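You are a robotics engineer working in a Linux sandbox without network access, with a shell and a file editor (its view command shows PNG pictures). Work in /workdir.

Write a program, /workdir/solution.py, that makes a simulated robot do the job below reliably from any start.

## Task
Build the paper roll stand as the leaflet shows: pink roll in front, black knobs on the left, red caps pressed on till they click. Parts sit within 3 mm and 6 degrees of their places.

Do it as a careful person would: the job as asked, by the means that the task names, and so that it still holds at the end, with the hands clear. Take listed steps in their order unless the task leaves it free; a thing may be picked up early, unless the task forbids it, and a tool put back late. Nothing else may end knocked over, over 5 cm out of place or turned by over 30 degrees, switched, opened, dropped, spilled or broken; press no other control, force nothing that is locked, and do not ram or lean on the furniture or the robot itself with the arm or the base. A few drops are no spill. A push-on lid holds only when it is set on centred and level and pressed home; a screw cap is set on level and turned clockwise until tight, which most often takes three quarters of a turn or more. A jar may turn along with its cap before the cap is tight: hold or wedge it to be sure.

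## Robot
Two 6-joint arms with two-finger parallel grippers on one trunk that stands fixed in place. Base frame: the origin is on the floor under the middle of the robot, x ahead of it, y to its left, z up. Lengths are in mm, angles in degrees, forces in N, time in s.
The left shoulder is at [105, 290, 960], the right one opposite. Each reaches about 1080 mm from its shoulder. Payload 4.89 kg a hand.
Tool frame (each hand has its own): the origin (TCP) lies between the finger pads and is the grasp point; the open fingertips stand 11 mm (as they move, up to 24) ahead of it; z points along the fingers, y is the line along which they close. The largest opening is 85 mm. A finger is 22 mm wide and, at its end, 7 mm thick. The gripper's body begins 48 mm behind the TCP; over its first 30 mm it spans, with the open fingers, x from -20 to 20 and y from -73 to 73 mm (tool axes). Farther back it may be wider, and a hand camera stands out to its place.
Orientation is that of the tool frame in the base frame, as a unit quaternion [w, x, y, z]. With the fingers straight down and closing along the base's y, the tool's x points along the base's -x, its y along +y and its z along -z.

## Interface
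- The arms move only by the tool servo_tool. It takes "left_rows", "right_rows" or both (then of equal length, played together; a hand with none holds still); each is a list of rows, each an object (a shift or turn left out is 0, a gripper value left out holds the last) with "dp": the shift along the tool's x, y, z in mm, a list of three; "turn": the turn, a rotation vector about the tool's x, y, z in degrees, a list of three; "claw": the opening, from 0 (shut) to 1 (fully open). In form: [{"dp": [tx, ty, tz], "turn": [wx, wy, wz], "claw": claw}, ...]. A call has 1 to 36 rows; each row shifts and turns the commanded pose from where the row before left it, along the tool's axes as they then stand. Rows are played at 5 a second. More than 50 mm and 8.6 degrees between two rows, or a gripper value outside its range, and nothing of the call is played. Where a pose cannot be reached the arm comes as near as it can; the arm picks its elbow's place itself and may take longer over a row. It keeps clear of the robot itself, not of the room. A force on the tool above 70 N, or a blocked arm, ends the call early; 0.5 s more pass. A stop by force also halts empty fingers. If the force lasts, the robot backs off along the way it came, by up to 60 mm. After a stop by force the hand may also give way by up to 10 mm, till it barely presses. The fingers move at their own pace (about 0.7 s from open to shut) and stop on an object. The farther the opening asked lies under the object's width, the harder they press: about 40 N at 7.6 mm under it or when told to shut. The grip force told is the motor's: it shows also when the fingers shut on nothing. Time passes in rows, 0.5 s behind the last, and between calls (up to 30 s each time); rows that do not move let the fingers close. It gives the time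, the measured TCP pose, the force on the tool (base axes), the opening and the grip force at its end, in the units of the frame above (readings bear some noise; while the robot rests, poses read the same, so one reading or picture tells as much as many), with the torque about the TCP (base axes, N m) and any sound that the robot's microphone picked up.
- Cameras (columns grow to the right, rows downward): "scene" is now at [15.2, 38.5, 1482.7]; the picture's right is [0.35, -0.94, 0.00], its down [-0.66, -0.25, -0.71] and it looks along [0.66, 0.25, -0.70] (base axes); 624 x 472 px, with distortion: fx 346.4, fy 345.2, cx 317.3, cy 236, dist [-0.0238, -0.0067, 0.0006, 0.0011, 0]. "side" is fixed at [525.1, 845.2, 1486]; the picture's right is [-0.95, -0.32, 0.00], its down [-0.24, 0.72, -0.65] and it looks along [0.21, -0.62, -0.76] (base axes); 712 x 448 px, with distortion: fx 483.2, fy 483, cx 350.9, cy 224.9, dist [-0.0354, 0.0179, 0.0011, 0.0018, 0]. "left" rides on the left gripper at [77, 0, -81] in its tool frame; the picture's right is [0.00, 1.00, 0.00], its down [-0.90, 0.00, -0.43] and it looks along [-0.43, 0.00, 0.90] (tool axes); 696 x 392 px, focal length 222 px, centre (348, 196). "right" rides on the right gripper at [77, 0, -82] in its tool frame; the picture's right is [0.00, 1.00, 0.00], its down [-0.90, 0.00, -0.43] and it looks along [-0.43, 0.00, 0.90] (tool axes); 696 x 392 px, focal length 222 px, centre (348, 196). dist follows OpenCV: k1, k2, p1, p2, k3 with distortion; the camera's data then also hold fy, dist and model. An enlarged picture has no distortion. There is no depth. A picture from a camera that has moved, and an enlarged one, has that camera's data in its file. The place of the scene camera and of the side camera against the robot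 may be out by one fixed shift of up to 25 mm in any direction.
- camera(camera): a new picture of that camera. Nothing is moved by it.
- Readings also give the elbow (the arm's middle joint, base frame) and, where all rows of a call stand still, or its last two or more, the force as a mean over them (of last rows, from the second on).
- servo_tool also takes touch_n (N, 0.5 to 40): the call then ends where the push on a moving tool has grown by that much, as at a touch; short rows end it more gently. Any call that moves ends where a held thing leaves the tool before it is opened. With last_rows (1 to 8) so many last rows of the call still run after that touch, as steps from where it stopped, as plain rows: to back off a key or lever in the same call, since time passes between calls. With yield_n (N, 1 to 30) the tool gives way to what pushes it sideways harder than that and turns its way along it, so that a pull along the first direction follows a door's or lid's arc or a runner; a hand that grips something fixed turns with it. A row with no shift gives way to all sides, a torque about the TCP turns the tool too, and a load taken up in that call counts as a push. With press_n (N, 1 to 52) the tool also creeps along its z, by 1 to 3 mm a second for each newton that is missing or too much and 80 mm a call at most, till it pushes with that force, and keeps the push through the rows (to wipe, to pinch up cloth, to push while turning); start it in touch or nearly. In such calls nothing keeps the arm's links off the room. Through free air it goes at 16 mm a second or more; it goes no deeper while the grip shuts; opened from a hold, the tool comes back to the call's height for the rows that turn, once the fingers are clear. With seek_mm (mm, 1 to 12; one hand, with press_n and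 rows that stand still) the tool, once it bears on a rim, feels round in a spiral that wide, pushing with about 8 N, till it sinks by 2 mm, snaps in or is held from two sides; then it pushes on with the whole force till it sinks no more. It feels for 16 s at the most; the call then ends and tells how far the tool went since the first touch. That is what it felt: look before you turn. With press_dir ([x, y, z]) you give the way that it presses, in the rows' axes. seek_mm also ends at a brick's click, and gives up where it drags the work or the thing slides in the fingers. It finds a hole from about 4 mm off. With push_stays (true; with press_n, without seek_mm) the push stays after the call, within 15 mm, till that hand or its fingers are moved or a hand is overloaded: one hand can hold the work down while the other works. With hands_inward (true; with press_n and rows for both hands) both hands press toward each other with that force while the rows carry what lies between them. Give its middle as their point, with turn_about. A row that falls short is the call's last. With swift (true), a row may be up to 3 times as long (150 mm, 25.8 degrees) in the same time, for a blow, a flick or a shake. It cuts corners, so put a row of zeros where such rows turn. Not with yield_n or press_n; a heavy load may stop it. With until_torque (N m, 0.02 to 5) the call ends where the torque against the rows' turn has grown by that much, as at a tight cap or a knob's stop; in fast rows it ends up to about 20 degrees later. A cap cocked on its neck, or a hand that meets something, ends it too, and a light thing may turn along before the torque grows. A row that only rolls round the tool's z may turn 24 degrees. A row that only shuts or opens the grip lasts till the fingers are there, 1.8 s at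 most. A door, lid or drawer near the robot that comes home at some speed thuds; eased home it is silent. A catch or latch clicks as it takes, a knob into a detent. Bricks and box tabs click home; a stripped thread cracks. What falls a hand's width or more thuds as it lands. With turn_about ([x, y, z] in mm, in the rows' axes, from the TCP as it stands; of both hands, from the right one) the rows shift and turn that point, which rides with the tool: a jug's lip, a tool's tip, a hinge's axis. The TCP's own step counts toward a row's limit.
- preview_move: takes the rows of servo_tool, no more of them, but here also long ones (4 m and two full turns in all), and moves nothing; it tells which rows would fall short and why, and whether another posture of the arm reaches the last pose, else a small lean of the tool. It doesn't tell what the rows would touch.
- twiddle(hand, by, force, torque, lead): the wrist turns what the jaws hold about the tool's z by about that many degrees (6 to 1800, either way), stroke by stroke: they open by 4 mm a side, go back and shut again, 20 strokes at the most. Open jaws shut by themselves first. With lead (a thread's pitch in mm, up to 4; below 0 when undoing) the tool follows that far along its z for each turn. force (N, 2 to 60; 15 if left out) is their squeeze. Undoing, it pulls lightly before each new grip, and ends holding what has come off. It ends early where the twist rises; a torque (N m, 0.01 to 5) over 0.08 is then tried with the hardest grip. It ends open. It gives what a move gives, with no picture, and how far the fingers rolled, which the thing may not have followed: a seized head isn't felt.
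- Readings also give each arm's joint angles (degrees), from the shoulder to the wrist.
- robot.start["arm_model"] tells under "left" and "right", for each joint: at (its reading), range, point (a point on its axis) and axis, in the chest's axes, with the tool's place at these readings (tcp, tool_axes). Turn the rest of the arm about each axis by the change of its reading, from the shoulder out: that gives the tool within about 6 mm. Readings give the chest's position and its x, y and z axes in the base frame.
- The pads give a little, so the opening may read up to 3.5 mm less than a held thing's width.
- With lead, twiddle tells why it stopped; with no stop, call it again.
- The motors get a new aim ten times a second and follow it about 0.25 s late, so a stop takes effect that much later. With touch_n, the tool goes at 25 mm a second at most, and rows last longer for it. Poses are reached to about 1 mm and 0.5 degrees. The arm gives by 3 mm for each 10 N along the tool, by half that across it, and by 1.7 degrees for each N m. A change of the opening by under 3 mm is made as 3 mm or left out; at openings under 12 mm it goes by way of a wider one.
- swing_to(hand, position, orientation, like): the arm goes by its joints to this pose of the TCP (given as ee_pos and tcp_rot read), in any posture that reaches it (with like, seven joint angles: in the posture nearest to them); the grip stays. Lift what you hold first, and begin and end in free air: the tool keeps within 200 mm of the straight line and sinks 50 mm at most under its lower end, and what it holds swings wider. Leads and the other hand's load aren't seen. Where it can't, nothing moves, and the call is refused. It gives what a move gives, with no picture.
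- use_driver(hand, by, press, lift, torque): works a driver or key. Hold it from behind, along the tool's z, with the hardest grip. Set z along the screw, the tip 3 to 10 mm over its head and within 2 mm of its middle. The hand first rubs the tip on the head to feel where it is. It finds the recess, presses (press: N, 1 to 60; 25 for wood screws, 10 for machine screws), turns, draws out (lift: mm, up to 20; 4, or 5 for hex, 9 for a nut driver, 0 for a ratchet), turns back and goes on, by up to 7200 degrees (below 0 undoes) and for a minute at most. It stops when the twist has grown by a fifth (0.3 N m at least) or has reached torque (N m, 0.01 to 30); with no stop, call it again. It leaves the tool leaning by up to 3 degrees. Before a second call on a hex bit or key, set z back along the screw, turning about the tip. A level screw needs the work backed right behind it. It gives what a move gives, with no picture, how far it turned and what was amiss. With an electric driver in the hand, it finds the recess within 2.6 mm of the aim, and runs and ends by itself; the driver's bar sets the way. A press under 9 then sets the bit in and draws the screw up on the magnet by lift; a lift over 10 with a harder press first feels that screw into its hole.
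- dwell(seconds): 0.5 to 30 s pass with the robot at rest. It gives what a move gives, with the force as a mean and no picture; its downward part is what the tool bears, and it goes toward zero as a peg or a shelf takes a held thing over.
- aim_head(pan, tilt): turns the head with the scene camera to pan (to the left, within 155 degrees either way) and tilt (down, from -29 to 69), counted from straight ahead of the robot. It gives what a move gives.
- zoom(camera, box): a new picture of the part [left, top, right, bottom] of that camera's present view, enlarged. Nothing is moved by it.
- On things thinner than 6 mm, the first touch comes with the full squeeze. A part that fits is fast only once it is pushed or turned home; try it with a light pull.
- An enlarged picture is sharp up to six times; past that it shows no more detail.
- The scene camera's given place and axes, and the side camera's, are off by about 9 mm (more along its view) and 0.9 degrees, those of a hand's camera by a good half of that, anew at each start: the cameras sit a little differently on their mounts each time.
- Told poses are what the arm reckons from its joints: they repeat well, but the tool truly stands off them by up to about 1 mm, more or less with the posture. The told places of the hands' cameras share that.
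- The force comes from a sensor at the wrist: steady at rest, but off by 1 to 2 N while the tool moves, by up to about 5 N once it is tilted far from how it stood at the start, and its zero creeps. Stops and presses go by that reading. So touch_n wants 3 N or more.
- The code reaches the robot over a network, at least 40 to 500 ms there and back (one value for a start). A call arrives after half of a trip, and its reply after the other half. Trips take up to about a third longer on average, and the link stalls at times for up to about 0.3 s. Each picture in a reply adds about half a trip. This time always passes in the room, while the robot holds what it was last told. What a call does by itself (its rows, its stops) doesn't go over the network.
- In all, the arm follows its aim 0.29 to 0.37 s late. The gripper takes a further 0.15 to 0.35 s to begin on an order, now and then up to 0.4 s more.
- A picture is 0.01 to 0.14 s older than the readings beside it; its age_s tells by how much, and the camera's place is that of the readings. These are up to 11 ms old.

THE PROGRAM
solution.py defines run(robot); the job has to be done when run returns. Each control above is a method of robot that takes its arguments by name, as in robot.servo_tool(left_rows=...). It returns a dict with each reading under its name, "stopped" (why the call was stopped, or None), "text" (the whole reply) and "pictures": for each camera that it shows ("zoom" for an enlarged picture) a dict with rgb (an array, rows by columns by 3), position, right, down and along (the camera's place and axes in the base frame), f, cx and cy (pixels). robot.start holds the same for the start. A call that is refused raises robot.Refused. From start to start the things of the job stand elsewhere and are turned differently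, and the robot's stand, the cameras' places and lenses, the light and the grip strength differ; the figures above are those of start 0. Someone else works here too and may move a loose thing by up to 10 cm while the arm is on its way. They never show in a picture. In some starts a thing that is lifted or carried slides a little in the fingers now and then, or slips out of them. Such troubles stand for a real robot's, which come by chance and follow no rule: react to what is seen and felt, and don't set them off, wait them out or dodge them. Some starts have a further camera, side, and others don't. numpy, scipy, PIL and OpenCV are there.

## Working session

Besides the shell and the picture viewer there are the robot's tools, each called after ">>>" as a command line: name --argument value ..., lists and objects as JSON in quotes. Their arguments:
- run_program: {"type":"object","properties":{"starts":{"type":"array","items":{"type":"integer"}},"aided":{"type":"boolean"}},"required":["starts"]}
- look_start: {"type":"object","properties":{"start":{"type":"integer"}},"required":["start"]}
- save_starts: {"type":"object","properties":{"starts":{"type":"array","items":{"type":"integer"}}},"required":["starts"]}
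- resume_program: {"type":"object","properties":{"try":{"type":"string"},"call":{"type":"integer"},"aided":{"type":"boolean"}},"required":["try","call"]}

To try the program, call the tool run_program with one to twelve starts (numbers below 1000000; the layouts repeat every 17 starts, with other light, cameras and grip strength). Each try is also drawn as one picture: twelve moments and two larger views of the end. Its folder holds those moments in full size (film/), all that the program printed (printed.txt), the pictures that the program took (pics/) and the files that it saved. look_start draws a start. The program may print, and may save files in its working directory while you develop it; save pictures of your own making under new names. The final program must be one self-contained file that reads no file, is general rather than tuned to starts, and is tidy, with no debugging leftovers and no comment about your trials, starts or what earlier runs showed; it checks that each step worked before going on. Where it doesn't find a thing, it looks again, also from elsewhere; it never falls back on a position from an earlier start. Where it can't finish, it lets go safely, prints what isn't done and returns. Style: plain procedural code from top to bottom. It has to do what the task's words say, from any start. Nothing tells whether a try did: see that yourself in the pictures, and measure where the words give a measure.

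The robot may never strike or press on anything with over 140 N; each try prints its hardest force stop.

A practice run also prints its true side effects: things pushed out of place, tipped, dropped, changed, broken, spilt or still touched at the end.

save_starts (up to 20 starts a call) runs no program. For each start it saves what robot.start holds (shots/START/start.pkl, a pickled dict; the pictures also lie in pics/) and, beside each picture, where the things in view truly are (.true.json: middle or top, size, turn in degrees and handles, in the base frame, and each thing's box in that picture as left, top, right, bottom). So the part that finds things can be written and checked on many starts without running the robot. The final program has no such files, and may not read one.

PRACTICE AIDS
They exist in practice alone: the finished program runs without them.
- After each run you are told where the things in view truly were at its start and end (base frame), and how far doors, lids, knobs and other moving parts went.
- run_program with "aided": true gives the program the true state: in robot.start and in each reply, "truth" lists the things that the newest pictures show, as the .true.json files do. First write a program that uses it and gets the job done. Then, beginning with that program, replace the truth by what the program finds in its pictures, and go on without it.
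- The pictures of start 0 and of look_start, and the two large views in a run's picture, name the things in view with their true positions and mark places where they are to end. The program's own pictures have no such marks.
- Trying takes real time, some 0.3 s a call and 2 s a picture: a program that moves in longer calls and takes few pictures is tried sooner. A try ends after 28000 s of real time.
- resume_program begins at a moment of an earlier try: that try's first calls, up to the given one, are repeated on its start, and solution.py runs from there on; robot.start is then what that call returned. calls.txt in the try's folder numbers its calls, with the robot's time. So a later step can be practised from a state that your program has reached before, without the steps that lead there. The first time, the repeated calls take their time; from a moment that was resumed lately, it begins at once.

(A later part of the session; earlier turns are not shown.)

```bash
cd /workdir; cat src/c_vision.py src/d_search.py
```

```text
# ---------------------------------------------------------------- pictures

MOUNT = frame([77, 0, -81], [-0.4301, 0, 0.9028], [-0.9028, 0, -0.4301])
FOCAL, COLUMNS, ROWS = 222.0, 696, 392
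ON_TABLE = np.eye(6)[[0, 1, 5]]  # freedoms of a fit: shifts along, then turns about the three axes
ON_LEVEL = np.eye(6)[[0, 1, 2, 5]]
IN_PINCH = np.eye(6)[[0, 2, 4]]
ANY_WAY = np.eye(6)
FIXED = np.zeros((1, 6))
FINE = (5, 3.5, 2.5, 1.5, 1, 1)  # how far a fit looks for edges, round by round


def make_view(picture, hand=None):
    rgb = np.asarray(picture['rgb'])
    f, cx, cy = picture['f'], picture['cx'] - 0.5, picture['cy'] - 0.5
    if picture.get('dist') is not None:
        lens = np.array([[f, 0, cx], [0, picture.get('fy', f), cy], [0, 0, 1]])
        rgb = cv2.undistort(rgb, lens, np.array(picture['dist']), None, np.array([[f, 0, cx], [0, f, cy], [0, 0, 1]]))
    view = {'f': f, 'centre': np.array([cx, cy]), 'size': np.array(rgb.shape[1::-1]), 'hand': hand,
            'image': cv2.GaussianBlur(rgb.astype(np.float32), (0, 0), 0.8)}
    if hand:
        view.update(tool=W[hand]['T'], opening=W[hand]['opening'], T=W[hand]['T'] @ W[hand]['mount'])
    else:
        view['T'] = frame(picture['position'], picture['along'], np.array(picture['down']))
    dev_view(view, rgb)  # DEV
    return view


def project(view, points):
    q = (points - view['T'][:3, 3]) @ view['T'][:3, :3]
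    depth = np.maximum(q[..., 2], 1.0)
    return view['f'] * q[..., :2] / depth[..., None] + view['centre'], depth


def in_picture(view, pixels, border=3):
    return ((pixels > border) & (pixels < view['size'] - 1 - border)).all(-1)


def planned_view(hand, tool):
    """The geometry of the whole picture that the hand's camera would take with the tool at that pose."""
    size = np.array([COLUMNS, ROWS])
    return {'T': tool @ W[hand]['mount'], 'f': FOCAL, 'centre': size / 2, 'size': size, 'hand': hand, 'tool': tool,
            'opening': 85}


def snap(hand, points=None, margin=12.0):
    """A picture of the hand's camera, enlarged round the points if some are given."""
    if points is not None:
        pixels, depth = project(planned_view(hand, W[hand]['T']), np.asarray(points))
        pad = (margin * FOCAL / depth)[:, None]
        low = np.clip((pixels - pad).min(0), 0, [COLUMNS, ROWS])
        high = np.clip((pixels + pad).max(0), 0, [COLUMNS, ROWS])
        half = np.array([COLUMNS, ROWS]) / 2 * max(*((high - low) / [COLUMNS, ROWS]), 0.2)
        if half[0] < 0.45 * COLUMNS:
            middle = np.clip((low + high) / 2, half, [COLUMNS, ROWS] - half)
            corners = [int(round(v)) for v in (*(middle - half), *(middle + half))]
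            return make_view(call('zoom', camera=hand, box=corners)['pictures']['zoom'], hand)
    return make_view(call('camera', camera=hand)['pictures'][hand], hand)


def along_lines(lines, gap):
    """Points and directions along straight edges."""
    points, directions = [np.zeros((0, 3))], [np.zeros((0, 3))]
    for a, b in np.array(lines, float):
        count = max(1, int(round(norm(b - a) / gap)))
        points.append(a + (b - a) * ((np.arange(count) + 0.5) / count)[:, None])
        directions.append(np.tile(unit(b - a), (count, 1)))
    return np.vstack(points), np.vstack(directions)


def along_circles(circles, gap):
    """Points and directions along circles round the x axis."""
    points, directions = [], []
    for x, radius in circles:
        a = np.linspace(0, 2 * np.pi, int(2 * np.pi * radius / gap), endpoint=False)
        points.append(np.c_[np.full(len(a), x), radius * np.cos(a), radius * np.sin(a)])
        directions.append(np.c_[0 * a, -np.sin(a), np.cos(a)])
    return np.vstack(points), np.vstack(directions)


def plate_edges(half_profile, half_thickness, order):
    """Edges of a plate with a mirrored profile; order sorts (across, along, up) into (x, y, z)."""
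    profile = half_profile + [(-a, b) for a, b in half_profile[::-1]]
    lines = [((-half_thickness, *p), (half_thickness, *p)) for p in profile]
    for p, q in zip(profile, profile[1:] + profile[:1]):
        if norm(np.subtract(p, q)) > 5.5:
            lines += [((s * half_thickness, *p), (s * half_thickness, *q)) for s in BOTH]
    return along_lines(np.array(lines)[..., order], 3.5)


def base_edges():
    lines = []
    for s in BOTH:
        lines += [((-106, 100 * s, z), (106, 100 * s, z)) for z in (0, 24)]
        lines += [((115 * s, -91, z), (115 * s, 91, z)) for z in (0, 24)]
        lines += [((x * s, -84, 24), (x * s, 84, 24)) for x in (72.65, 93.45)]
        lines += [((74 * s, 85.43 * t, 24), (92 * s, 85.43 * t, 24)) for t in BOTH]
    return along_lines(lines, 5)


def finger_edges(opening):
    h, lines = opening / 2, []
    for s in BOTH:
        lines += [((-10.88, s * h, -18.6), (-10.88, s * h, 5.4)), ((-6, s * h, 11.36), (6, s * h, 11.36)),
                  ((10.88, s * (h + 6.69), -23.6), (10.88, s * (h + 6.69), 5.4)),
                  ((10.88, s * (h + 1.6), -23.6), (10.88, s * (h + 1.6), 5.4)),
                  ((10.88, s * (h + 2), -25.97), (10.88, s * (h + 6.5), -25.97)),
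                  ((9.58, s * (h + 1.5), 10.06), (9.58, s * (h + 6), 10.06))]
    return along_lines(lines, 1.0)


def bar_edges():
    """Only its ends tell where a bar lies along itself, so they get many points."""
    ends = along_lines([((106 * s, -4, 22), (106 * s, 4, 22)) for s in BOTH], 0.5)
    return [np.vstack(pair) for pair in zip(plate_edges(BAR_PROFILE, 6, [1, 0, 2]), ends)]


ROLL_EDGES = along_circles([(70 * s, r) for s in BOTH for r in (26, 12)], 3)
EDGES = {'base': base_edges(), 'side': plate_edges(SIDE_PROFILE, 10, [0, 1, 2]),
         'bar': bar_edges(), 'pink': ROLL_EDGES, 'brown': ROLL_EDGES,
         'spindle': along_circles([(-20, 10.6), (-17.7, 13), (0, 13), (198.5, 8), (202, 6.2)], 2),
         'cap': along_circles([(0, 8), (0, 13), (19.6, 13), (21.8, 10.6)], 2)}


def own_edges(kind, T, view):
    """The edges of a part at T that face the camera: points on them and their directions."""
    points, directions = EDGES[kind]
    eye = apply(inv(T), view['T'][:3, 3])
    for axis, centre, half in SOLIDS[kind]:
        if axis is not None and norm(eye[1:]) > half[1] + 1:
            around = np.arctan2(eye[2], eye[1]) + np.arccos(half[1] / norm(eye[1:])) * np.array(BOTH)
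            rim = half[1] * np.c_[np.cos(around), np.sin(around)]
            lines = [((centre[0] - half[0] + 2, *p), (centre[0] + half[0] - 2, *p)) for p in rim]
            more = along_lines(lines, 2 if half[0] < 20 else 4)
            points, directions = np.vstack([points, more[0]]), np.vstack([directions, more[1]])
    seen = ~blocked(SOLIDS[kind], eye, points, -0.7 if kind in ('spindle', 'cap') else -0.25)
    return apply(T, points[seen]), directions[seen] @ T[:3, :3].T


def outline(kind, T, view, skip=None):
    """The edges of a part at T that the view shows; with skip, the other known parts hide them too."""
    if kind == 'fingers':
        points, directions = finger_edges(view['opening'])
        return apply(T, points), directions @ T[:3, :3].T
    if kind == 'stand':
        change = T @ inv(W['parts']['base']['T'])
        members = [name for name in W['built'] if W['parts'][name]['kind'] in ('side', 'bar')]
        edges = [outline(W['parts'][name]['kind'], W['parts'][name]['T'], view, [name]) for name in ['base', *members]]
        return apply(change, np.vstack([e[0] for e in edges])), np.vstack([e[1] for e in edges]) @ change[:3, :3].T
    points, directions = own_edges(kind, T, view)
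    seen = ~hidden(view, points, skip)
    return points[seen], directions[seen]


def hidden(view, points, skip):
    covers = [(gripper_solids(view['opening']), view['tool'], 1.2)] if view['hand'] else []
    if skip is not None:
        covers += [(SOLIDS[p['kind']], p['T'], 0.6) for name, p in W['parts'].items()
                   if name not in skip and p['kind'] in EDGES]
    out = ~in_picture(view, project(view, points)[0])
    for solids, T, grow in covers:
        back = inv(T)
        out |= blocked(solids, apply(back, view['T'][:3, 3]), apply(back, points), grow)
    return out


def edge_normals(view, points, directions):
    pixels, depth = project(view, points)
    tangent = unit(project(view, points + 0.1 * directions)[0] - pixels)
    return pixels, tangent[..., ::-1] * [-1, 1], depth


def edge_offsets(view, pixels, normals, reach):
    """How far along each normal the picture's nearest strong edge lies, and whether there is one."""
    steps = np.arange(-int(2 * reach) - 3, int(2 * reach) + 3.1) / 2
    spots = pixels[:, None] + steps[:, None] * normals[:, None]
    colours = np.stack([map_coordinates(view['image'][..., k], [spots[..., 1], spots[..., 0]], order=1, mode='nearest')
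                        for k in range(3)], -1)
    slope = norm(colours[:, 2:] - colours[:, :-2], axis=-1)
    a, b, c, steps = slope[:, :-2], slope[:, 1:-1], slope[:, 2:], steps[2:-2]
    merit = np.where((b >= a) & (b > c) & (b > 4.5), np.sqrt(b) * np.exp(-(steps / reach) ** 2), 0)
    best = np.arange(len(pixels)), merit.argmax(1)
    a, b, c = a[best], b[best], c[best]
    return steps[best[1]] + 0.25 * (a - c) / np.minimum(a - 2 * b + c, -1e-6), merit[best] > 0


def fit(kind, T, views, freedom=ON_TABLE, skip=None, axes=None, reaches=FINE):
    """Moves a part's pose until its edges lie on those in the views; gives the pose and the share that agree.

    The freedoms count along the given axes (a pose, whose origin is the pivot), else upright at the part.
    """
    agree = 0.0
    axes = shift(T[:3, 3]) if axes is None else axes
    shifts, turns = freedom[:, :3] @ axes[:3, :3].T, freedom[:, 3:] @ axes[:3, :3].T
    for reach in reaches:
        slopes, offsets, scales, total = [], [], [], 0
        for view in views:
            points, directions = outline(kind, T, view, skip)
            if len(points) < 5:
                continue
            pixels, normals, depth = edge_normals(view, points, directions)
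            span = max(1.5, reach * view['f'] / np.median(depth))
            offset, found = edge_offsets(view, pixels, normals, span)
            speeds = shifts[:, None] + np.cross(np.radians(turns)[:, None], points - axes[:3, 3])
            slope = 100 * ((project(view, points + 0.01 * speeds)[0] - pixels) * normals).sum(-1).T
            slopes.append(slope[found])
            offsets.append(offset[found])
            scales.append(np.full(found.sum(), max(0.45, span / 4)))
            total += len(points)
        if sum(map(len, offsets)) < 12:
            return T, 0.0
        slopes, offsets, scales = np.vstack(slopes), np.concatenate(offsets), np.concatenate(scales)
        change = np.zeros(len(freedom))
        for narrow in (2.0, 1.4, 1.0, 1.0):
            weights = 1 / (1 + ((offsets - slopes @ change) / (narrow * scales)) ** 2)
            weighted = slopes.T * weights
            change = np.linalg.solve(weighted @ slopes + 0.5 * np.eye(len(freedom)), weighted @ offsets)
        T = shift(axes[:3, 3] + change @ shifts) @ turn(change @ turns) @ shift(-axes[:3, 3]) @ T
        agree = (abs(offsets - slopes @ change) < 1.5 * scales).sum() / total
    return T, agree


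def edge_map(view, blur):
    """The picture's edges as a field of doubled angles, each of about unit strength."""
    if ('edges', blur) not in view:
        gx, gy = (cv2.Sobel(view['image'], cv2.CV_32F, *d, scale=1 / 8) for d in ((1, 0), (0, 1)))
        xx, yy, xy = (gx * gx).sum(-1), (gy * gy).sum(-1), (gx * gy).sum(-1)
        strength = xx + yy
        field = np.dstack([xx - yy, 2 * xy]) / (strength + 0.3 * cv2.dilate(strength, np.ones((5, 5))) + 30)[..., None]
        view['edges', blur] = cv2.GaussianBlur(field, (0, 0), blur)
    return view['edges', blur]


def sample(view, image, pixels):
    spots = np.clip(np.rint(pixels), 0, view['size'] - 1).astype(int)
    return image[spots[..., 1], spots[..., 0]]


def edge_scores(view, points, directions, offsets, blur):
    """For each of many offsets of the points, the sum of how well they lie on the picture's edges."""
    n = edge_normals(view, points + offsets.mean(0), directions)[1]
    doubled = np.c_[n[:, 0] ** 2 - n[:, 1] ** 2, 2 * n[:, 0] * n[:, 1]]
    pixels = project(view, points + offsets[:, None])[0]
    return ((sample(view, edge_map(view, blur), pixels) * doubled).sum(-1) * in_picture(view, pixels)).sum(1)


def fit_widely(kind, T, views, freedom, skip, axes, far=15, angle=6):
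    """Like fit, but if that is in doubt, it tries shifts and turns up to these limits to start from."""
    best = fit(kind, T, views, freedom, skip, axes)
    if best[1] > 0.85 or not far:
        return best
    shifts = [row[:3] @ axes[:3, :3].T for row in freedom if row[:3].any()][:2]
    pivots = [row[3:] @ axes[:3, :3].T for row in freedom if row[3:].any()][-1:]
    steps = np.arange(-far, far + 0.1, max(1.5, far / 40))
    offsets = np.array(list(itertools.product(steps, repeat=len(shifts)))) @ shifts
    edges = [outline(kind, T, view, skip) for view in views]
    found = []
    for a in np.arange(-angle, angle + 0.1, max(1.5, angle / 18)) if pivots else [0]:
        change = shift(axes[:3, 3]) @ turn((pivots or [Z])[0], a) @ shift(-axes[:3, 3])
        scores = np.zeros(len(offsets))
        for view, (points, directions) in zip(views, edges):
            keep = slice(None, None, 1 + len(points) // 150)
            if len(points):
                scores += edge_scores(view, apply(change, points[keep]), directions[keep] @ change[:3, :3].T, offsets, 2.5)
        found.append((scores.max(), shift(offsets[scores.argmax()]), change))
    for _, moved, turned in sorted(found, key=lambda item: -item[0])[:4]:
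        trial = fit(kind, moved @ turned @ T, views, freedom, skip, moved @ axes, FINE[1:])
        if trial[1] > best[1] + 0.03:
            best = trial
    return best


def calibrate_camera(hand):
    """Finds how the hand's camera sits on its mount from a picture of the open fingers."""
    W[hand]['mount'] = MOUNT
    view = make_view(call('zoom', camera=hand, box=[174, 196, 522, 392])['pictures']['zoom'], hand)
    tool = view['tool']
    points, directions = outline('fingers', tool, view)
    offsets = np.array(list(itertools.product(np.arange(-16, 16.1, 1.0), repeat=3)))
    scores = np.concatenate([edge_scores(view, points[::2], directions[::2], part, 2.0)
                             for part in np.array_split(offsets, 12)])
    fits = [fit('fingers', shift(offsets[k]) @ tool, [view], ANY_WAY, reaches=(1.2, 1, 0.8, 0.6, 0.5, 0.4, 0.4, 0.4))
            for k in np.argsort(-scores)[:8]]
    seen_at, agree = max(fits, key=lambda result: result[1])
    W[hand]['mount'] = inv(seen_at) @ view['T']
    log('camera', hand, (inv(MOUNT) @ W[hand]['mount'])[:3, 3], rotvec(inv(MOUNT) @ W[hand]['mount']), agree)  # DEV
    return agree > 0.6 and apart(MOUNT, W[hand]['mount'])[1] < 4


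# ---------------------------------------------------------------- finding the parts

COLOURS = {  # hue from, hue to, least saturation, with the table taken as grey
    'base': (8, 40, 0.22), 'side': (22, 46, 0.25), 'brown': (22, 46, 0.3), 'bar': (195, 240, 0.3),
    'pink': (318, 358, 0.3), 'cap': (-9, 14, 0.38)}
CORE = {  # points well inside a part, where a picture must show its colour; the first is its middle
    'base': [(x, y, 24) for x in (0, -55, 55) for y in (0, -80, 80)],
    'side': [(0, 0, 47), (0, 0, 85)] + [(0, y * s, z) for y, z in ((72, 15), (40, 12), (45, 58)) for s in BOTH],
    'bar': [(x, 0, 13) for x in (0, -98, 98, -60, 60, -30, 30)],
    'pink': [(0, 0, 0)] + [(x, y, 0) for x in (-45, 45, 0) for y in (-17, 17)],
    'spindle': [(-10, 0, 0), (-10, 6, 0), (-10, -6, 0), (-14, 0, 0)],
    'cap': [(11, 0, 0), (16, 0, 0), (6, 0, 0), (11, 6, 0), (11, -6, 0), (11, 0, 6), (11, 0, -6)]}
CORE['brown'] = CORE['pink']
LIES = {  # the ways a part can rest on the table, each with the turn after which it looks the same
    'base': [(np.eye(4), 180)],
    'side': [(np.eye(4), 180), (shift(0, 0, 10) @ turn(Y, 90), 360)],
    'bar': [(np.eye(4), 180), (shift(0, 0, 6) @ turn(X, 90), 360), (shift(0, 0, 22) @ turn(X, 180), 180)],
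    'pink': [(shift(0, 0, 33), 180), (shift(0, 0, 26), 180)],
    'spindle': [(shift(0, 0, 22), 360), (shift(0, 0, 13) @ turn(Y, 1.4), 360)],
    'cap': [(turn(Y, -90), 1), (shift(0, 0, 13), 360), (shift(0, 0, 22) @ turn(Y, 90), 1)]}
LIES['brown'] = LIES['pink']
SPINS = {'side': range(0, 91, 15), 'bar': range(0, 181, 45)}  # on other things: turns about a part's long axis
TILTS = {'side': (0, -13, 13), 'bar': (0, -12, 12, -24, 24), 'spindle': (0, -8, 8, -16, 16, -24, 24),  # and its slopes
         'pink': (0, 12, 24, 36, 90), 'brown': (0, 12, 24, 36, 90), 'cap': (-90, 0, 90)}
GOOD_FIT = {'base': 0.5, 'side': 0.45, 'bar': 0.35, 'pink': 0.45, 'brown': 0.45, 'spindle': 0.45, 'cap': 0.5}


def table_white(views):
    """The colour of the bare table in a camera's pictures: the middle one of their dull pixels."""
    colours = np.vstack([v['image'][:int(0.7 * v['size'][1]):4, ::4].reshape(-1, 3) for v in views]) + 1
    white = np.median(colours, 0)
    for _ in range(2):
        balanced = colours / white
        dull = (balanced.min(1) > 0.82 * balanced.max(1)) & (balanced.min(1) > 0.6)
        white = np.median(colours[dull], 0) if dull.any() else white
    return white


def covered(view, solids, T):
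    """The pixels that solids at T cover."""
    mask = np.zeros(view['size'][::-1], np.uint8)
    for solid in solids:
        pixels, depth = project(view, apply(T, skin([solid], 10)))
        if (depth > 8).sum() > 2:
            cv2.fillConvexPoly(mask, cv2.convexHull(np.rint(pixels[depth > 8]).astype(np.int32)), 1)
    return mask > 0


def gripper_mask(view):
    if 'gripper' not in view:
        view['gripper'] = covered(view, gripper_solids(view['opening']) if view['hand'] else [], view.get('tool'))
    return view['gripper']


def colour_map(view, kind):
    """1 where the picture has the part's colour, -1 where it shows bare table, else 0."""
    if ('colour', kind) not in view:
        white = view['white'] if 'white' in view else W[view['hand']]['white']
        hue, strength, value = cv2.split(cv2.cvtColor(view['image'] / white.astype(np.float32), cv2.COLOR_RGB2HSV))
        if kind == 'spindle':
            own = (value < 0.62) & (strength < 0.3)
        else:
            low, high, least = COLOURS[kind]
            own = ((hue - low) % 360 < high - low) & (strength > least) & (value > 0.25)
        bare = (strength < (0.25 if kind == 'spindle' else 0.16)) & (value > 0.7)
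        view['colour', kind] = (own.astype(np.int8) - bare) * ~gripper_mask(view)
    return view['colour', kind]


def colour_at(view, kind, points):
    pixels = project(view, points)[0]
    return sample(view, colour_map(view, kind), pixels) * in_picture(view, pixels)


def colour_agrees(kind, T, views, least=0.5):
    """Whether the views show a part's colour at T and no bare table; the gloss on a knob looks like table."""
    marks = np.array([colour_at(view, kind, apply(T, CORE[kind])) for view in views])
    return (marks > 0).any(0).mean() >= least and (marks < 0).mean() <= (0.5 if kind == 'spindle' else 0.13)


def is_taken(points):
    taken = np.zeros(len(points), bool)
    for part in W['parts'].values():
        if part['kind'] in EDGES:
            taken |= distance(SOLIDS[part['kind']], apply(inv(part['T']), points)) < 2
    return taken


def without_known(kind, view):
    """The view without the colour of a kind where known parts of that colour account for it."""
    colours = colour_map(view, kind).copy()
    for part in W['parts'].values():
        if part['kind'] == kind or {kind, part['kind']} == {'side', 'brown'}:
            colours[covered(view, SOLIDS[part['kind']], part['T']) & (colours > 0)] = 0
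    return {**view, ('colour', kind): colours}


def spots_round(middle, radius, step):
    grid = np.arange(-radius, radius + 1, step)
    offsets = np.stack(np.meshgrid(grid, grid, [0]), -1).reshape(-1, 3)
    return offsets[norm(offsets, axis=1) < radius] + [middle[0], middle[1], W['table']]


def coloured(kind, views, points, witnesses):
    """Those points, outside the known parts, at which so many views show the kind's colour and none bare table."""
    marks = np.array([colour_at(view, kind, points) for view in views])
    points = points[((marks > 0).sum(0) >= witnesses) & (marks >= 0).all(0)]
    return points[~is_taken(points)]


def guesses(kind, views, middles, lie, yaws, witnesses):
    """Poses, with their scores, of a part that lies in the given way with its middle at one of the points."""
    found = []
    for yaw in yaws if len(middles) else ():
        T = turn(Z, yaw) @ shift(-apply(lie, CORE[kind][0])) @ lie
        alive, misses = middles, np.zeros(len(middles))
        for point in apply(T, CORE[kind][1:]):
            marks = np.array([colour_at(view, kind, alive + point) for view in views])
            misses = misses + ((marks > 0).sum(0) < witnesses) + 2 * (marks < 0).any(0)
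            alive, misses = alive[misses < 3], misses[misses < 3]
        for x in (15, 60, 100, 140, 185) if kind == 'spindle' else ():
            alive = alive[np.any([colour_at(view, kind, alive + apply(T, [x, 0, 0])) < 0 for view in views], 0)]
        cells = np.floor(alive[:, :2] / 140) @ [1, 100]
        for cell in np.unique(cells):
            group = alive[cells == cell]
            centre = group.mean(0)
            score, count = np.zeros(len(group)), 0
            for view in views:
                points, directions = own_edges(kind, shift(centre) @ T, view)
                pixels = project(view, points)[0]
                keep = np.flatnonzero(in_picture(view, pixels) & ~sample(view, gripper_mask(view), pixels))
                keep = keep[::1 + len(points) // 110]
                if len(keep):
                    score += edge_scores(view, points[keep], directions[keep], group - centre, 1.4)
                    count += len(keep)
            found += [(score[k] / (count + 50), shift(group[k]) @ T) for k in np.argsort(-score)[:3]]
    return found


def best_of(kind, found, most):
    """The best guesses that differ from each other."""
    chosen = []
    for _, T in sorted(found, key=lambda item: -item[0])[:400]:
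        if len(chosen) < most and all(norm(apply(T, CORE[kind]) - apply(C, CORE[kind]), axis=1).max() > 9 for C in chosen):
            chosen.append(T)
    if kind == 'spindle':  # the gloss and the shadow along the shaft mislead about its heading
        chosen += [T @ turn(Z, a) for T in chosen[:3] for a in np.arange(-4.5, 5)]
    return chosen


def resting(kind, views, spots, lies):
    """Likely poses of a part that rests on the table in one of the given ways."""
    poses = []
    for lie, period in lies:
        middles = coloured(kind, views, spots + apply(lie, CORE[kind][0]) * Z, 1)
        poses += best_of(kind, guesses(kind, views, middles, lie, np.arange(0, period, 1.5 if kind == 'spindle' else 3), 1), 10)
    return poses


def propped(kind, views, spots):
    """Likely poses of a part that has fallen onto other things."""
    middles = np.vstack([coloured(kind, views, spots[k % 3::3] + height * Z, 2) for k, height in enumerate(range(10, 139, 4))])
    long, across = (Y, X) if kind == 'side' else (X, Y)
    poses = []
    for spin in SPINS.get(kind, [0]):
        found = [guess for tilt in TILTS[kind]
                 for guess in guesses(kind, views, middles, turn(across, tilt) @ turn(long, spin), range(0, 360, 4), 2)]
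        poses += best_of(kind, found, 4 if kind in SPINS else 10)
    return poses


def search(kind, names, views, spots, fallen=False, sure=0.65):
    """Looks for the named parts of one kind over the spots; those that it finds are entered, and their names given.

    A fallen part is also sought on top of other things, unless a sure fit puts it on the table.
    """
    def possible(T):
        return not is_taken(apply(T, CORE[kind])).any() and apply(T, SKIN[kind])[:, 2].min() > W['table'] - 4

    def fitted(poses, freedom, rounds, handicap):
        for T in filter(possible, poses):
            for reaches in rounds:
                T, agree = fit(kind, T, views, freedom, (), shift(apply(T, CORE[kind][0])), reaches)
            if possible(T) and colour_agrees(kind, T, views):
                witnesses = sum((colour_at(view, kind, apply(T, CORE[kind])) > 0).mean() > 0.3 for view in views)
                yield agree - handicap + 0.2 * (witnesses > 1), agree, T

    for name in names:
        W['parts'].pop(name, None)
    views = [without_known(kind, view) for view in views] if fallen else views
    poses, done = resting(kind, views, spots, LIES[kind][:3 if fallen else 1]), []
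    for name in names:
        fits = list(fitted(poses, ON_LEVEL if kind in ('pink', 'brown') else ON_TABLE, [FINE], 0))
        if fallen and not any(agree > sure for _, agree, _ in fits):
            fits += fitted(propped(kind, views, spots), ANY_WAY, [(9, 7, 5, 5), FINE], 0.1)
        _, agree, T = max(fits, key=lambda result: result[0], default=(0, 0, None))
        log('search', name, *([] if T is None else [T[:3, 3], 'up', T[2, :3]]), np.sort([f[1] for f in fits])[::-1][:10])  # DEV
        if agree < max(GOOD_FIT[kind], 0.45 * fallen):
            break
        W['parts'][name] = {'kind': kind, 'T': T}
        done.append(name)
    return done
```

```bash
cd /workdir; cat src/f_handling.py
```

```text
# ---------------------------------------------------------------- gripping, seating and dragging

SPINDLE_GRIP = 60  # from the knob
PROBES = {'side': (0,), 'bar': (0, 2, -2, 4, -4, 6, -6)}  # shifts along the stand at which a part is tried


def pinch(width, pad_middle, z, y, cost):
    """A grip (the tool's pose in the part's frame) both ways round, by a spot 12 mm behind the fingertips."""
    origin = np.array(pad_middle, float) - unit(z) * (fingertip(width) - 12)
    return [(frame(origin, z, s * np.array(y, float)), cost) for s in BOTH]


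def leaning(angle, toward):
    """Downward, leaning by that angle toward a level direction."""
    return np.sin(np.radians(angle)) * np.array(toward, float) - np.cos(np.radians(angle)) * Z


def side_grips():
    return [grip for lean in (0, -12, 12, -24, 24, -36, 36) for y in (0, -12, 12) for z, cost in ((76, 0), (84, 2))
            for grip in pinch(20, (0, y, z), leaning(lean, Y), X, abs(lean) / 8 + abs(y) / 6 + cost)]


def post_grips():
    """Grips on a side's middle post, at a slant, so that it can be taken lying and set down standing."""
    grips = []
    for s, lean in itertools.product(BOTH, (45, 35, 55, 25, 10, -5, -20, -35)):
        z = leaning(90 - lean, -s * X)
        tip = np.array([s * (11 * abs(z[2]) - 8.5), 0, 71.5 + 11 * abs(z[0])])
        grips += pinch(POST, tip - 12 * z, z, Y, 3 + abs(lean - 45) / 15)
    return grips


def bar_grips():
    return [grip for lean in (0, -15, 15, -30, 30) for x in (0, -20, 20, -40, 40, -55, 55, -75, 75)
            for grip in pinch(12, (x, 0, 16.5 + abs(lean) / 9), leaning(lean, X), Y, abs(lean) / 6 + abs(x) / 12)]


def end_grips(angle, end, leans=(0, -15, 15, -30, 30, -42, 42)):
    """Grips near one end of a bar that lies rolled over by that angle; the leans count outward."""
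    width, height = (22, 7.5) if angle % 180 else (12, 5.5)
    return [(shift(0, 0, 11) @ turn(X, -angle) @ G, cost + extra) for lean in leans for x, extra in ((45, 0), (58, 0), (95, 6))
            for G, cost in pinch(width, (end * x, 0, height + abs(lean) / 8), leaning(lean, -end * X), Y, abs(lean) / 6)]


def roll_grips():
    """Grips near the middle, then some at the ends for a roll that lies awkwardly."""
    ways = [*itertools.product((0, -10, 10, -20, 20), (0, -12, 12, -24, 24, -36, 36), (0, -20, 20), (4, 7)),
            *itertools.product((0, -20, 20), (0, -24, 24, -45, 45), (-52, 52), [4])]
    return [(turn(X, swing) @ G, cost + abs(swing) / 5 + (height - 4) / 1.5) for swing, lean, x, height in ways
            for G, cost in pinch(52, (x, 0, height * np.cos(np.radians(lean))), leaning(lean, X), Y,
                                 abs(lean) / 8 + x * x / 200)]


def spindle_grips(any_way=False):
    """Grips on the shaft that let the camera sight along it from behind the knob, or any that can move it."""
    ways = list(itertools.product((0, -15, 15, -30, 30), (23, 19, 30) + (0, -15, -30) * any_way, [SPINDLE_GRIP], (4, 7)))
    ways += list(itertools.product((0, -25, 25), (0, -25, 25), (16, 110, 160), [5])) * any_way
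    return [(turn(X, swing) @ G, cost + abs(swing) / 5 + (height - 4) / 2) for swing, lean, x, height in ways
            for G, cost in pinch(16, (x, 0, height), leaning(lean, X), Y, abs(lean - 23) / 6 + abs(x - SPINDLE_GRIP) / 8)
            if any_way or G[0, 0] < 0]


def cap_grips(any_way=False):
    """Grips at a slant, so that a cap can be taken standing and pressed on, or any that can move it."""
    tips = [(40, 10.6, -8.4, 0), (30, 9, -9.5, 1.5), (50, 11.9, -7.1, 1.5), (50, 11.9, -4.4, 5), (60, 13, -5.5, 6)]
    grips = []
    for slant, x, depth, cost in tips + [(90, 11, -9, 6), (130, 10.1, -4.4, 6)] * any_way:
        z = leaning(90 - slant, -X)
        grips += [(G, cost + 3 * (G[2, 0] < 0)) for G, cost in pinch(26, [x, 0, depth] - 12 * z, z, Y, cost)]
    return grips + [(turn(X, s * 20) @ shift(0, 0, 5) @ G, cost + 6) for s in BOTH for G, cost in grips[-4:-2] * any_way]


def holds(name):
    """All the grips by which a part can be moved."""
    if KIND[name] == 'bar':
        return bar_grips() + [grip for angle in range(0, 360, 90) for end in BOTH for grip in end_grips(angle, end)]
    if KIND[name] == 'side':
        return side_grips() + post_grips()
    return roll_grips() if name in ROLLS else (cap_grips if KIND[name] == 'cap' else spindle_grips)(True)


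def jaws(name, G):
    """The width of a part in a grip, and how much farther the fingers may open there."""
    if KIND[name] == 'side' and abs(G[1, 1]) > 0.7:
        return POST, 4
    return 22 if KIND[name] == 'bar' and abs(G[2, 1]) > 0.7 else WIDTH[KIND[name]], 12


def reach_cost(hand, T, lift=45):
    """What it costs to work at T and just above it; infinite if that is out of reach."""
    spare, roll = posture(hand, T)[:2]
    spare = min(spare, posture(hand, shift(0, 0, lift) @ T)[0])
    if spare < 8 or abs(roll) > 160:
        return np.inf
    return max(0, 35 - spare) / 8 + max(0, abs(roll) - 100) / 20 + abs(roll) / 200


def same_poses(name, T=None):
    """The poses to grip a part from that leave it as it lies; a round part gets its z upward."""
    T = pose_of(name) if T is None else T
    if KIND[name] in ('side', 'bar'):
        return [T]
    if abs(T[2, 0]) > 0.7:
        return [T @ turn(X, a) for a in range(0, 360, 20)]
    across = np.cross(Z, T[:3, 0])
    return [frame(T[:3, 3], np.cross(T[:3, 0], across), across)]


def choose_grip(hand, name, grips, goals, skip=(), spot=None):
    """The best way to take a part from where it lies, or from that spot, to one of the goals; None if there is none.

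    Gives the cost, the grip, the part's pose to start from, the goal and the opening to come with.
    """
    starts, options = same_poses(name, spot), []
    for G, cost in grips:
        takes = [(reach_cost(hand, T @ G), T) for T in starts if (T @ G)[2, 2] < -0.3]
        takes = [take for take in takes if take[0] < np.inf]
        puts = [(reach_cost(hand, T @ G) + extra, T) for T, extra in goals] if takes else []
        options += [(cost + a + b, G, start, goal) for a, start in takes for b, goal in puts if b < np.inf]
    best, known = None, {}

    def room(T, opening):
        key = T.round(2).tobytes()
        if key not in known:
            known[key] = clearance(hand, T, opening, [name, *skip], 8)
        return known[key]

    for cost, G, start, goal in sorted(options, key=lambda option: option[0]):
        if best and cost > best[0]:
            break
        width, spare = jaws(name, G)
        taking = room(start @ G, width + 5)
        putting = room(goal @ G, width + 5) if taking > -1 else -1
        cost += 2 * (max(0, 3 - taking) + max(0, 2 - putting))
        if putting > -1 and (not best or cost < best[0]):
            best = cost, G, start, goal, width + min(spare, 5 + np.clip(taking - 1, 0, 6))
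    if spot is None and len(grips) > 1: log('grip', name, len(options), *([best[0], best[1][:3, 3], 'z', (best[2] @ best[1])[:3, 2], 'room', room(best[2] @ best[1], 0), room(best[3] @ best[1], 0)] if best else ['none']))  # DEV
    return best


def raised(hand, T, height):
    return drawn_in(hand, shift(0, 0, height) @ T, 3)


def close_on(hand, width):
    set_fingers(hand, max(0, width - 9))
    log('closed', W[hand]['opening'], 'F', W[hand]['force'], W['reply'][hand + '_grip_force'])  # DEV
    if not width - 4 < W[hand]['opening'] < width + 2:
        raise Trouble('the grip missed')


def let_go(hand, gap=6.0, height=50):
    """Opens the fingers a little and lifts them off."""
    arm = W[hand]
    set_fingers(hand, arm['opening'] + min([gap] + [jaws(name, inv(T))[1] + 1 for name, T in arm['load'].items()]))
    arm['load'] = {}
    slide(hand, raised(hand, arm['aim'], height), 15)


def able_hands(name, grips, goals, skip=()):
    return [hand for hand in W['hands'] if choose_grip(hand, name, grips, goals, skip)]


def hand_for(name, grips, goals, skip=()):
    """A hand that can take a part to one of the goals, made ready for it."""
    hands = able_hands(name, grips, goals, skip)
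    if not hands:
        W['lost'].append(name)
        raise Trouble(f'neither hand can take {name} where it is to go')
    take_over(hands[0])
    return hands[0]


def pick_up(hand, name, grips, goals, skip=(), riders=(), lift=40):
    """Takes a part, after a last look at it, with a grip that suits one of the goals; gives that goal's number."""
    kind = KIND[name]
    choice = choose_grip(hand, name, grips, goals, [*skip, *riders])
    if choice is None:
        raise Trouble(f'{name} cannot be gripped where it lies')
    G, start, goal, opening = choice[1:]
    W['parts'][name]['T'] = start
    travel(hand, raised(hand, start @ G, 55), 60 if kind in ('side', 'bar', 'spindle') else 85)
    views = [snap(hand)]
    seen = track(name, views, ON_TABLE[:2] if abs(start[2, 0]) > 0.7 else ON_TABLE)
    grip = pose_of(name) @ G
    for rider in riders:
        W['parts'][rider]['T'] = pose_of(name) @ inv(start) @ pose_of(rider)
    moved = max(apart(start @ G, grip)) > (2.5 if kind == 'bar' and seen < 0.8 else 6)
    if moved or not seen or not colour_agrees(kind, pose_of(name), views, 0):
        W['lost'] += [name, *riders]
        raise Trouble(f'{name} is not where it was')
    slide(hand, drawn_in(hand, shift(42 * unit(Z - grip[2, 1] * grip[:3, 1])) @ grip, 3), opening=opening)
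    if slide(hand, grip, 5, touch_n=6) and apart(W[hand]['T'], grip)[0] > 3:
        W['lost'] += [name, *riders]
        raise Trouble(f'the fingers met something on their way to {name}')
    close_on(hand, jaws(name, G)[0])
    into_hand = inv(W[hand]['T'] @ shift(0, (inv(W[hand]['T']) @ grip)[1, 3], 0))
    W[hand].update({'load': {held: into_hand @ pose_of(held) for held in (name, *riders)},
                    'held width': W[hand]['opening'], 'taken from': pose_of(name)})
    if slide(hand, raised(hand, grip, lift), 10):
        raise Trouble(f'{name} could not be lifted')
    log('lifted', name, 'F', W[hand]['force'], W['reply'][hand + '_wrist_torque'])  # DEV
    return next(k for k, (T, _) in enumerate(goals) if T is goal)


def tool_for(hand, name, T):
    return T @ inv(W[hand]['load'][name])


def lay_down(hand, name, T):
    """Sets the held part down at T and lets go of it."""
    travel(hand, raised(hand, tool_for(hand, name, T), 30))
    try:
        track_in_hand(hand, name, [snap(hand)])
    except Trouble:
        W['lost'] += list(W[hand]['load'])
    slide(hand, tool_for(hand, name, shift(0, 0, 20 if name in W['lost'] else 8) @ T), 10)
    slide(hand, tool_for(hand, name, shift(0, 0, -5) @ T), 3, touch_n=4)
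    change, held = T @ inv(pose_of(name)), list(W[hand]['load'])
    poses = [change @ pose_of(n) for n in held]
    let_go(hand, 10, 60)
    for n, pose in zip(held, poses):
        W['parts'][n]['T'] = pose


def put_away(hand, name, T):
    """Lays the held part down at T and looks where it has come to rest."""
    lay_down(hand, name, T)
    set_fingers(hand, 85)
    if not track(name, [snap(hand)], far=25, angle=12):
        W['lost'].append(name)
        raise Trouble(f'{name} did not stay where it was laid')


def move_to_table(name, grips, spots, riders=()):
    """Takes a part to one of the spots; gives that spot's number."""
    hand = hand_for(name, grips, spots, riders)
    k = pick_up(hand, name, grips, spots, riders=riders)
    put_away(hand, name, spots[k][0])
    return k


def outside(points):
    """How far each point lies outside the part of the table between the kit and the leaflet."""
    return np.maximum(0, (points[:, :2] @ W['hull'][:, :2].T + W['hull'][:, 2]).max(1))


def beyond_table(points):
    return outside(points).max()


def centred(name, lie):
    return shift(-apply(lie, SKIN[KIND[name]]).mean(0) * [1, 1, 0]) @ lie


def free_spots(name, lie, hands=HANDS):
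    """The roomiest poses on the table, near one of the hands, for a part that rests in the given way, with costs."""
    lie = centred(name, lie)
    points, spots = apply(lie, SKIN[KIND[name]][::7]), []
    for yaw in range(0, 360, 45):
        options = []
        for x, y in itertools.product(range(-360, 361, 40), range(-260, 101, 20)):
            T = W['table frame'] @ shift(x, y, 0) @ turn(Z, yaw)
            out, far = beyond_table(apply(T, points)), min(norm((T[:3, 3] - shoulder(hand))[:2]) for hand in hands)
            if out < 35 and beyond_table(T[None, :3, 3]) < 12 and far < 980:
                gap = gap_to_parts(apply(T, points), [name], 80)
                cost = (80 - gap) / 8 + out / 5 + np.hypot(x, y) / 200 + max(0, far - 860) / 15
                options += [(T @ lie, cost)] * int(gap > 15)
        spots += sorted(options, key=lambda option: option[1])[:2]
    return spots


def board_spots(name, lie):
    """Free poses on the base board for a part that rests in the given way, with their costs."""
    poses = [pose_of('base') @ shift(x, 0, 24) @ turn(Z, yaw) @ centred(name, lie)
             for x in (-25, 25) for yaw in range(0, 360, 30)]
    gaps = [gap_to_parts(apply(T, SKIN[KIND[name]]), [name, 'base'], 40) for T in poses]
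    return [(T, (40 - gap) / 8) for T, gap in zip(poses, gaps) if gap > 8]


def serving(name, spots, hands, grips, goals, skip=()):
    """Those spots from which one of the hands can take a part on to a goal, with the cost of that added."""
    ways = [[way[0] for way in (choose_grip(hand, name, grips, goals, skip, T) for hand in hands) if way] for T, _ in spots]
    return [(T, cost + min(onward)) for (T, cost), onward in zip(spots, ways) if onward]


def top_presses(name):
    """Tool poses that rest the shut fingertips on top of a part, with their costs."""
    T, kind = pose_of(name), KIND[name]
    points, axes = apply(T, SKIN[kind]), shift(apply(T, CORE[kind][0])) @ turn(Z, heading(T[:, 0]))
    tips = np.array([(9.5 * a, 6 * b, fingertip(0)) for a in BOTH for b in BOTH])
    tools = []
    for x, y, lean, swing, yaw in itertools.product((0, -50, 50), (0, -4, 4), (0, -25, 25), (0, -15, 15), range(0, 360, 90)):
        spot = apply(axes, [x, y, 0])
        under = points[norm((points - spot)[:, :2], axis=1) < 8]
        if len(under):
            G = axes @ turn(Y, lean) @ turn(X, swing) @ turn(Z, yaw) @ frame([0, 0, 0], -Z, Y)
            corners = apply(G, tips)
            lowest = corners[corners[:, 2] < corners[:, 2].min() + 0.5].mean(0)
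            cost = abs(x) / 25 + abs(y) / 4 + abs(lean) / 12 + abs(swing) / 5
            tools.append((shift(np.r_[spot[:2], under[:, 2].max()] - lowest) @ G, cost))
    return sorted(tools, key=lambda tool: tool[1])


def ways_out(name):
    """Free shifts along the table after which a part can be gripped, best first."""
    start, ways = pose_of(name), []
    points = apply(start, SKIN[KIND[name]][::3])
    least = min(4, gap_to_parts(points, [name, 'leaflet']) - 1)
    for angle, end, length in itertools.product((0, -15, 15, -30, 30, -60, 60, 90), BOTH, (35, 70, 120, 190)):
        move = end * length * turn(Z, heading(start[:, 0]) + angle)[:3, 0]
        out = beyond_table((middle_of(name) + move)[None])
        if out < 12 and all(gap_to_parts(points + t * move, [name, 'leaflet'], 8) > least for t in np.arange(0.1, 1.05, 0.1)):
            T = shift(move) @ start
            costs = [way[0] for way in (choose_grip(hand, name, holds(name), [(T, 0)], (), T) for hand in HANDS) if way]
            ways += [(min(costs) + length / 25 + abs(angle) / 15 + out / 4, move)] if costs else []
    return [move for _, move in sorted(ways, key=lambda way: way[0])]


def slide_free(name):
    """Draws a part that lies too close to others for a grip away from them, with the fingertips on its top."""
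    for move, hand, (G, _) in itertools.product(ways_out(name)[:12], W['hands'], top_presses(name)):
        if all(reach_cost(hand, T) < np.inf and clearance(hand, T, 0, [name], 8) > 0.5
               for T in (shift(t * move) @ G for t in (0, 1, 0.5))):
            break
    else:
        raise Trouble(f'{name} cannot be got at')
    log('slide free', name, move, hand, G[:3, 3], G[:3, 2])  # DEV
    take_over(hand)
    travel(hand, shift(0, 0, 25) @ G, 0)
    W['lost'].append(name)
    slide(hand, shift(0, 0, -6) @ G, 3, touch_n=5)
    play(hand, spaced(W[hand]['aim'], shift(move) @ W[hand]['aim'], 6), loaded=True)
    log('   slid', W[hand]['force'])  # DEV
    W['parts'][name]['T'] = shift(move) @ pose_of(name)
    slide(hand, raised(hand, W[hand]['aim'], 60), 10)


def stand_up(name, grips, goals):
    """Stands a fallen side up on the base board, after laying it there first if it lies awkwardly."""
    upright = serving(name, board_spots(name, np.eye(4)), W['hands'], grips, goals)
    if not able_hands(name, post_grips(), upright):
        flat = board_spots(name, shift(0, 0, 10) @ turn(Y, -90 * np.sign(pose_of(name)[2, 0])))
        move_to_table(name, post_grips(), serving(name, flat, W['hands'], post_grips(), upright))
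    move_to_table(name, post_grips(), upright)


def meeting_poses(giver, end, angle, new_angle):
    """Poses of a bar between the hands, over the table if that can be.

    The face that is up looks toward the giver and the next one toward the taker; if both are the same,
    the giver's end points toward it.
    """
    side = np.sign(shoulder(giver)[1])
    T = turn(Z, 90 * side * end) @ turn(X, angle)
    if new_angle != angle:
        faces = frame([0, 0, 0], turn(X, -angle)[:3, 2], turn(X, -new_angle)[:3, 2])
        T = frame([0, 0, 0], Z + side * Y, Z - side * Y) @ inv(faces)
    middles = np.array(list(itertools.product((540, 620, 700, 780), (-110, 0, 110), [W['table'] + 230])))
    return [(shift(middle) @ turn(Z, yaw) @ T, abs(yaw) / 25 + beyond_table(middle[None]) / 25 + abs(middle[1]) / 200)
            for middle in middles for yaw in (0, -25, 25)]


def hand_over(taker, name, meeting, G):
    """The other hand brings the part to the meeting pose, where the taker takes it with the grip G."""
    giver = other(taker)
    travel(giver, tool_for(giver, name, meeting))
    track_in_hand(giver, name, [snap(giver)])
    grip = pose_of(name) @ G
    travel(taker, grip @ shift(0, 0, -55), 45)
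    if slide(taker, grip, 5, touch_n=6) and apart(W[taker]['T'], grip)[0] > 3:
        raise Trouble(f'the fingers met something on their way to {name}')
    close_on(taker, jaws(name, G)[0])
    W[taker].update({'load': {name: inv(G)}, 'held width': W[taker]['opening'], 'taken from': W[giver]['taken from']})
    W[giver]['load'] = {}
    set_fingers(giver, 45)
    slide(giver, W[giver]['aim'] @ shift(0, 0, -70))
    park(giver)


def turn_over(name, grips, goals):
    """Gives a fallen bar a quarter turn toward upright by passing it to the other hand, and back if need be."""
    angle = 90 * (round(np.degrees(np.arctan2(*pose_of(name)[2, 1:3])) / 90) % 4)
    new_angle = 0 if angle % 180 else 90
    for back, giver, end in itertools.product((False, True), W['hands'], BOTH):
        taker, giving = other(giver), end_grips(angle, end)
        if not choose_grip(giver, name, giving, [(pose_of(name), 0)]):
            continue
        spots = free_spots(name, LIES['bar'][new_angle // 90][0], [giver if back else taker])
        spots = spots if new_angle else serving(name, spots, W['hands'], grips, goals)
        legs = [(taker, end_grips(new_angle, -end), spots)]
        if back:
            retaking = end_grips(new_angle, end, [42])
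            meetings = serving(name, meeting_poses(taker, -end, new_angle, new_angle), [giver], retaking, spots)
            legs = [(taker, end_grips(new_angle, -end, [42]), meetings), (giver, retaking, spots)]
        meetings = serving(name, meeting_poses(giver, end, angle, new_angle), [taker], *legs[0][1:])
        if choose_grip(giver, name, giving, meetings):
            break
    else:
        W['lost'].append(name)
        raise Trouble(f'{name} cannot be turned over')
    take_over(taker)
    take_over(giver)
    place = meetings[pick_up(giver, name, giving, meetings)][0]
    for taker, taking, onward in legs:
        G, _, goal = choose_grip(taker, name, taking, onward, (), place)[1:4]
        hand_over(taker, name, place, G)
        place = goal
    W[taker]['taken from'] = place
    put_away(taker, name, place)


def seat(hand, name, place, depth):
    """Lowers the held part by that depth into its place on the stand, feeling for the way in if need be."""
    def goal(height, along=0.0):
        return tool_for(hand, name, pose_of('base') @ shift(along, 0, height) @ place)

    def short():
        return (W[hand]['T'] - goal(0))[2, 3]

    for attempt in range(5):
        track_in_hand(hand, name, [hover(hand, lambda: goal(depth + 20))])
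        slide(hand, goal(depth + 4), 10)
        for along in PROBES.get(KIND[name], (0, 2, -2)):
            if along:
                slide(hand, shift(0, 0, 4) @ W[hand]['T'])
                slide(hand, goal(short(), along), 3, touch_n=6)
            slide(hand, goal(-5, along), 3, touch_n=5)
            log('seat', name, along, (inv(place) @ inv(pose_of('base')) @ pose_of(name))[:3, 3], W[hand]['force'])  # DEV
            if short() < (6 if 'roll' in name else 2.5):
                return
        if attempt and KIND[name] == 'side':
            play(hand, [W[hand]['aim']] * 3, press_n=10, seek_mm=4, press_dir=(W[hand]['T'][:3, :3].T @ -Z).tolist())
            log('seek', name, (inv(place) @ inv(pose_of('base')) @ pose_of(name))[:3, 3])  # DEV
            if short() < 2.5:
                return
        slide(hand, shift(0, 0, depth + 20 - short()) @ W[hand]['T'], 8)
    W['lost'] += list(W[hand]['load'])
    raise Trouble(f'{name} does not go into its place')


def enter(name, place):
    """Notes that a part is built in."""
    W['parts'][name]['T'] = pose_of('base') @ place
    W['places'][name] = place
    W['built'] = [n for n in W['built'] if n != name] + [name]


def on_stand(name):
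    """A part's pose in the stand's frame."""
    return inv(pose_of('base')) @ pose_of(name)


def misfit(name, views):
    """Measures a built-in part; gives how far its worse end lies from its place, infinite if it is not seen."""
    place, kind = pose_of('base') @ W['places'][name], KIND[name]
    freedom = np.eye(6)[{'side': [2, 0, 1, 5, 4, 3], 'bar': [2, 4]}.get(kind, [0, 2, 1])]
    if not track(name, views, freedom, axes=place @ shift(np.mean(BOUNDS[kind], 0))):
        return np.inf
    ends = np.array(BOUNDS[kind])
    return norm(apply(pose_of(name), ends) - apply(place, ends), axis=1).max()


def inspect(hand, names, doubt=2.0):
    """The misfits of built-in parts, seen from two sides and, where that leaves a doubt, from more."""
    views, corners = [], np.array(list(itertools.product((-115, 115), (-85, 85), (20, 105))))
    for x, y, aside in ((-70, -120, 0), (120, 0, 0), (-130, 10, -30), (70, -130, 30)):
        target = pose_of('base')[:3, 3] + W['table frame'][:3, :3] @ [x, y, 60]
        view = look_from_above(hand, target, 220, aside, apply(pose_of('base'), corners))
        if not track_stand(view):
            view = find_stand(hand)
        views.append((view, inv(pose_of('base')) @ view['levelled']))
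        if len(views) > 1:
            misfits = [misfit(name, [dict(v, T=pose_of('base') @ T) for v, T in views]) for name in names]
            log('misfits', dict(zip(names, np.round(misfits, 1).tolist())))  # DEV
            if max(misfits) < doubt:
                break
    return misfits


def lies_at(name, place, within):
    """Whether a part lies that near to a place on the stand."""
    ends = np.array(BOUNDS[KIND[name]])
    return norm(apply(on_stand(name), ends) - apply(place, ends), axis=1).max() < within


def bring_in(kind, place, grips, depth):
    """Takes one of two like parts, a fallen one first, and lowers it into the place; gives it and its way round."""
    def urgency(name):
        if pose_of(name)[2, 2] > 0.99 and pose_of(name)[2, 3] < W['table'] + 5:
            return 1 if able_hands(name, grips, goals) else 2, norm(middle_of(name) - goals[0][0][:3, 3])
        return 0 if able_hands(name, holds(name), [(pose_of(name), 0)]) else 3, -middle_of(name)[2]

    goals = [(pose_of('base') @ place @ turn(Z, a), 0) for a in (0, 180)]
    name = min((name for name in NAMES[kind] if name not in W['built']), key=urgency)
    for _ in range(3):
        if able_hands(name, grips, goals):
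            break
        if pose_of(name)[2, 2] < 0.8:
            (stand_up if kind == 'side' else turn_over)(name, grips, goals)
        else:
            move_to_table(name, holds(name), serving(name, free_spots(name, np.eye(4)), W['hands'], grips, goals))
    hand = hand_for(name, grips, goals)
    place = place @ turn(Z, 180 * pick_up(hand, name, grips, goals))
    seat(hand, name, place, depth)
    let_go(hand)
    return name, place


def build_in(kind, place, grips, depth):
    """Fills the place of a side or a bar, unless one has fallen right into it, and measures the result."""
    there = [(name, T) for name in NAMES[kind] for T in (place, place @ turn(Z, 180)) if lies_at(name, T, 3)]
    name, place = there[0] if there else bring_in(kind, place, grips, depth)
    enter(name, place)
    if inspect(W['hands'][0], [name])[0] > 3:
        W['built'].remove(name)
        W['lost'].append(name)
        raise Trouble(f'{name} does not sit in its place')
    enter(name, place)
```

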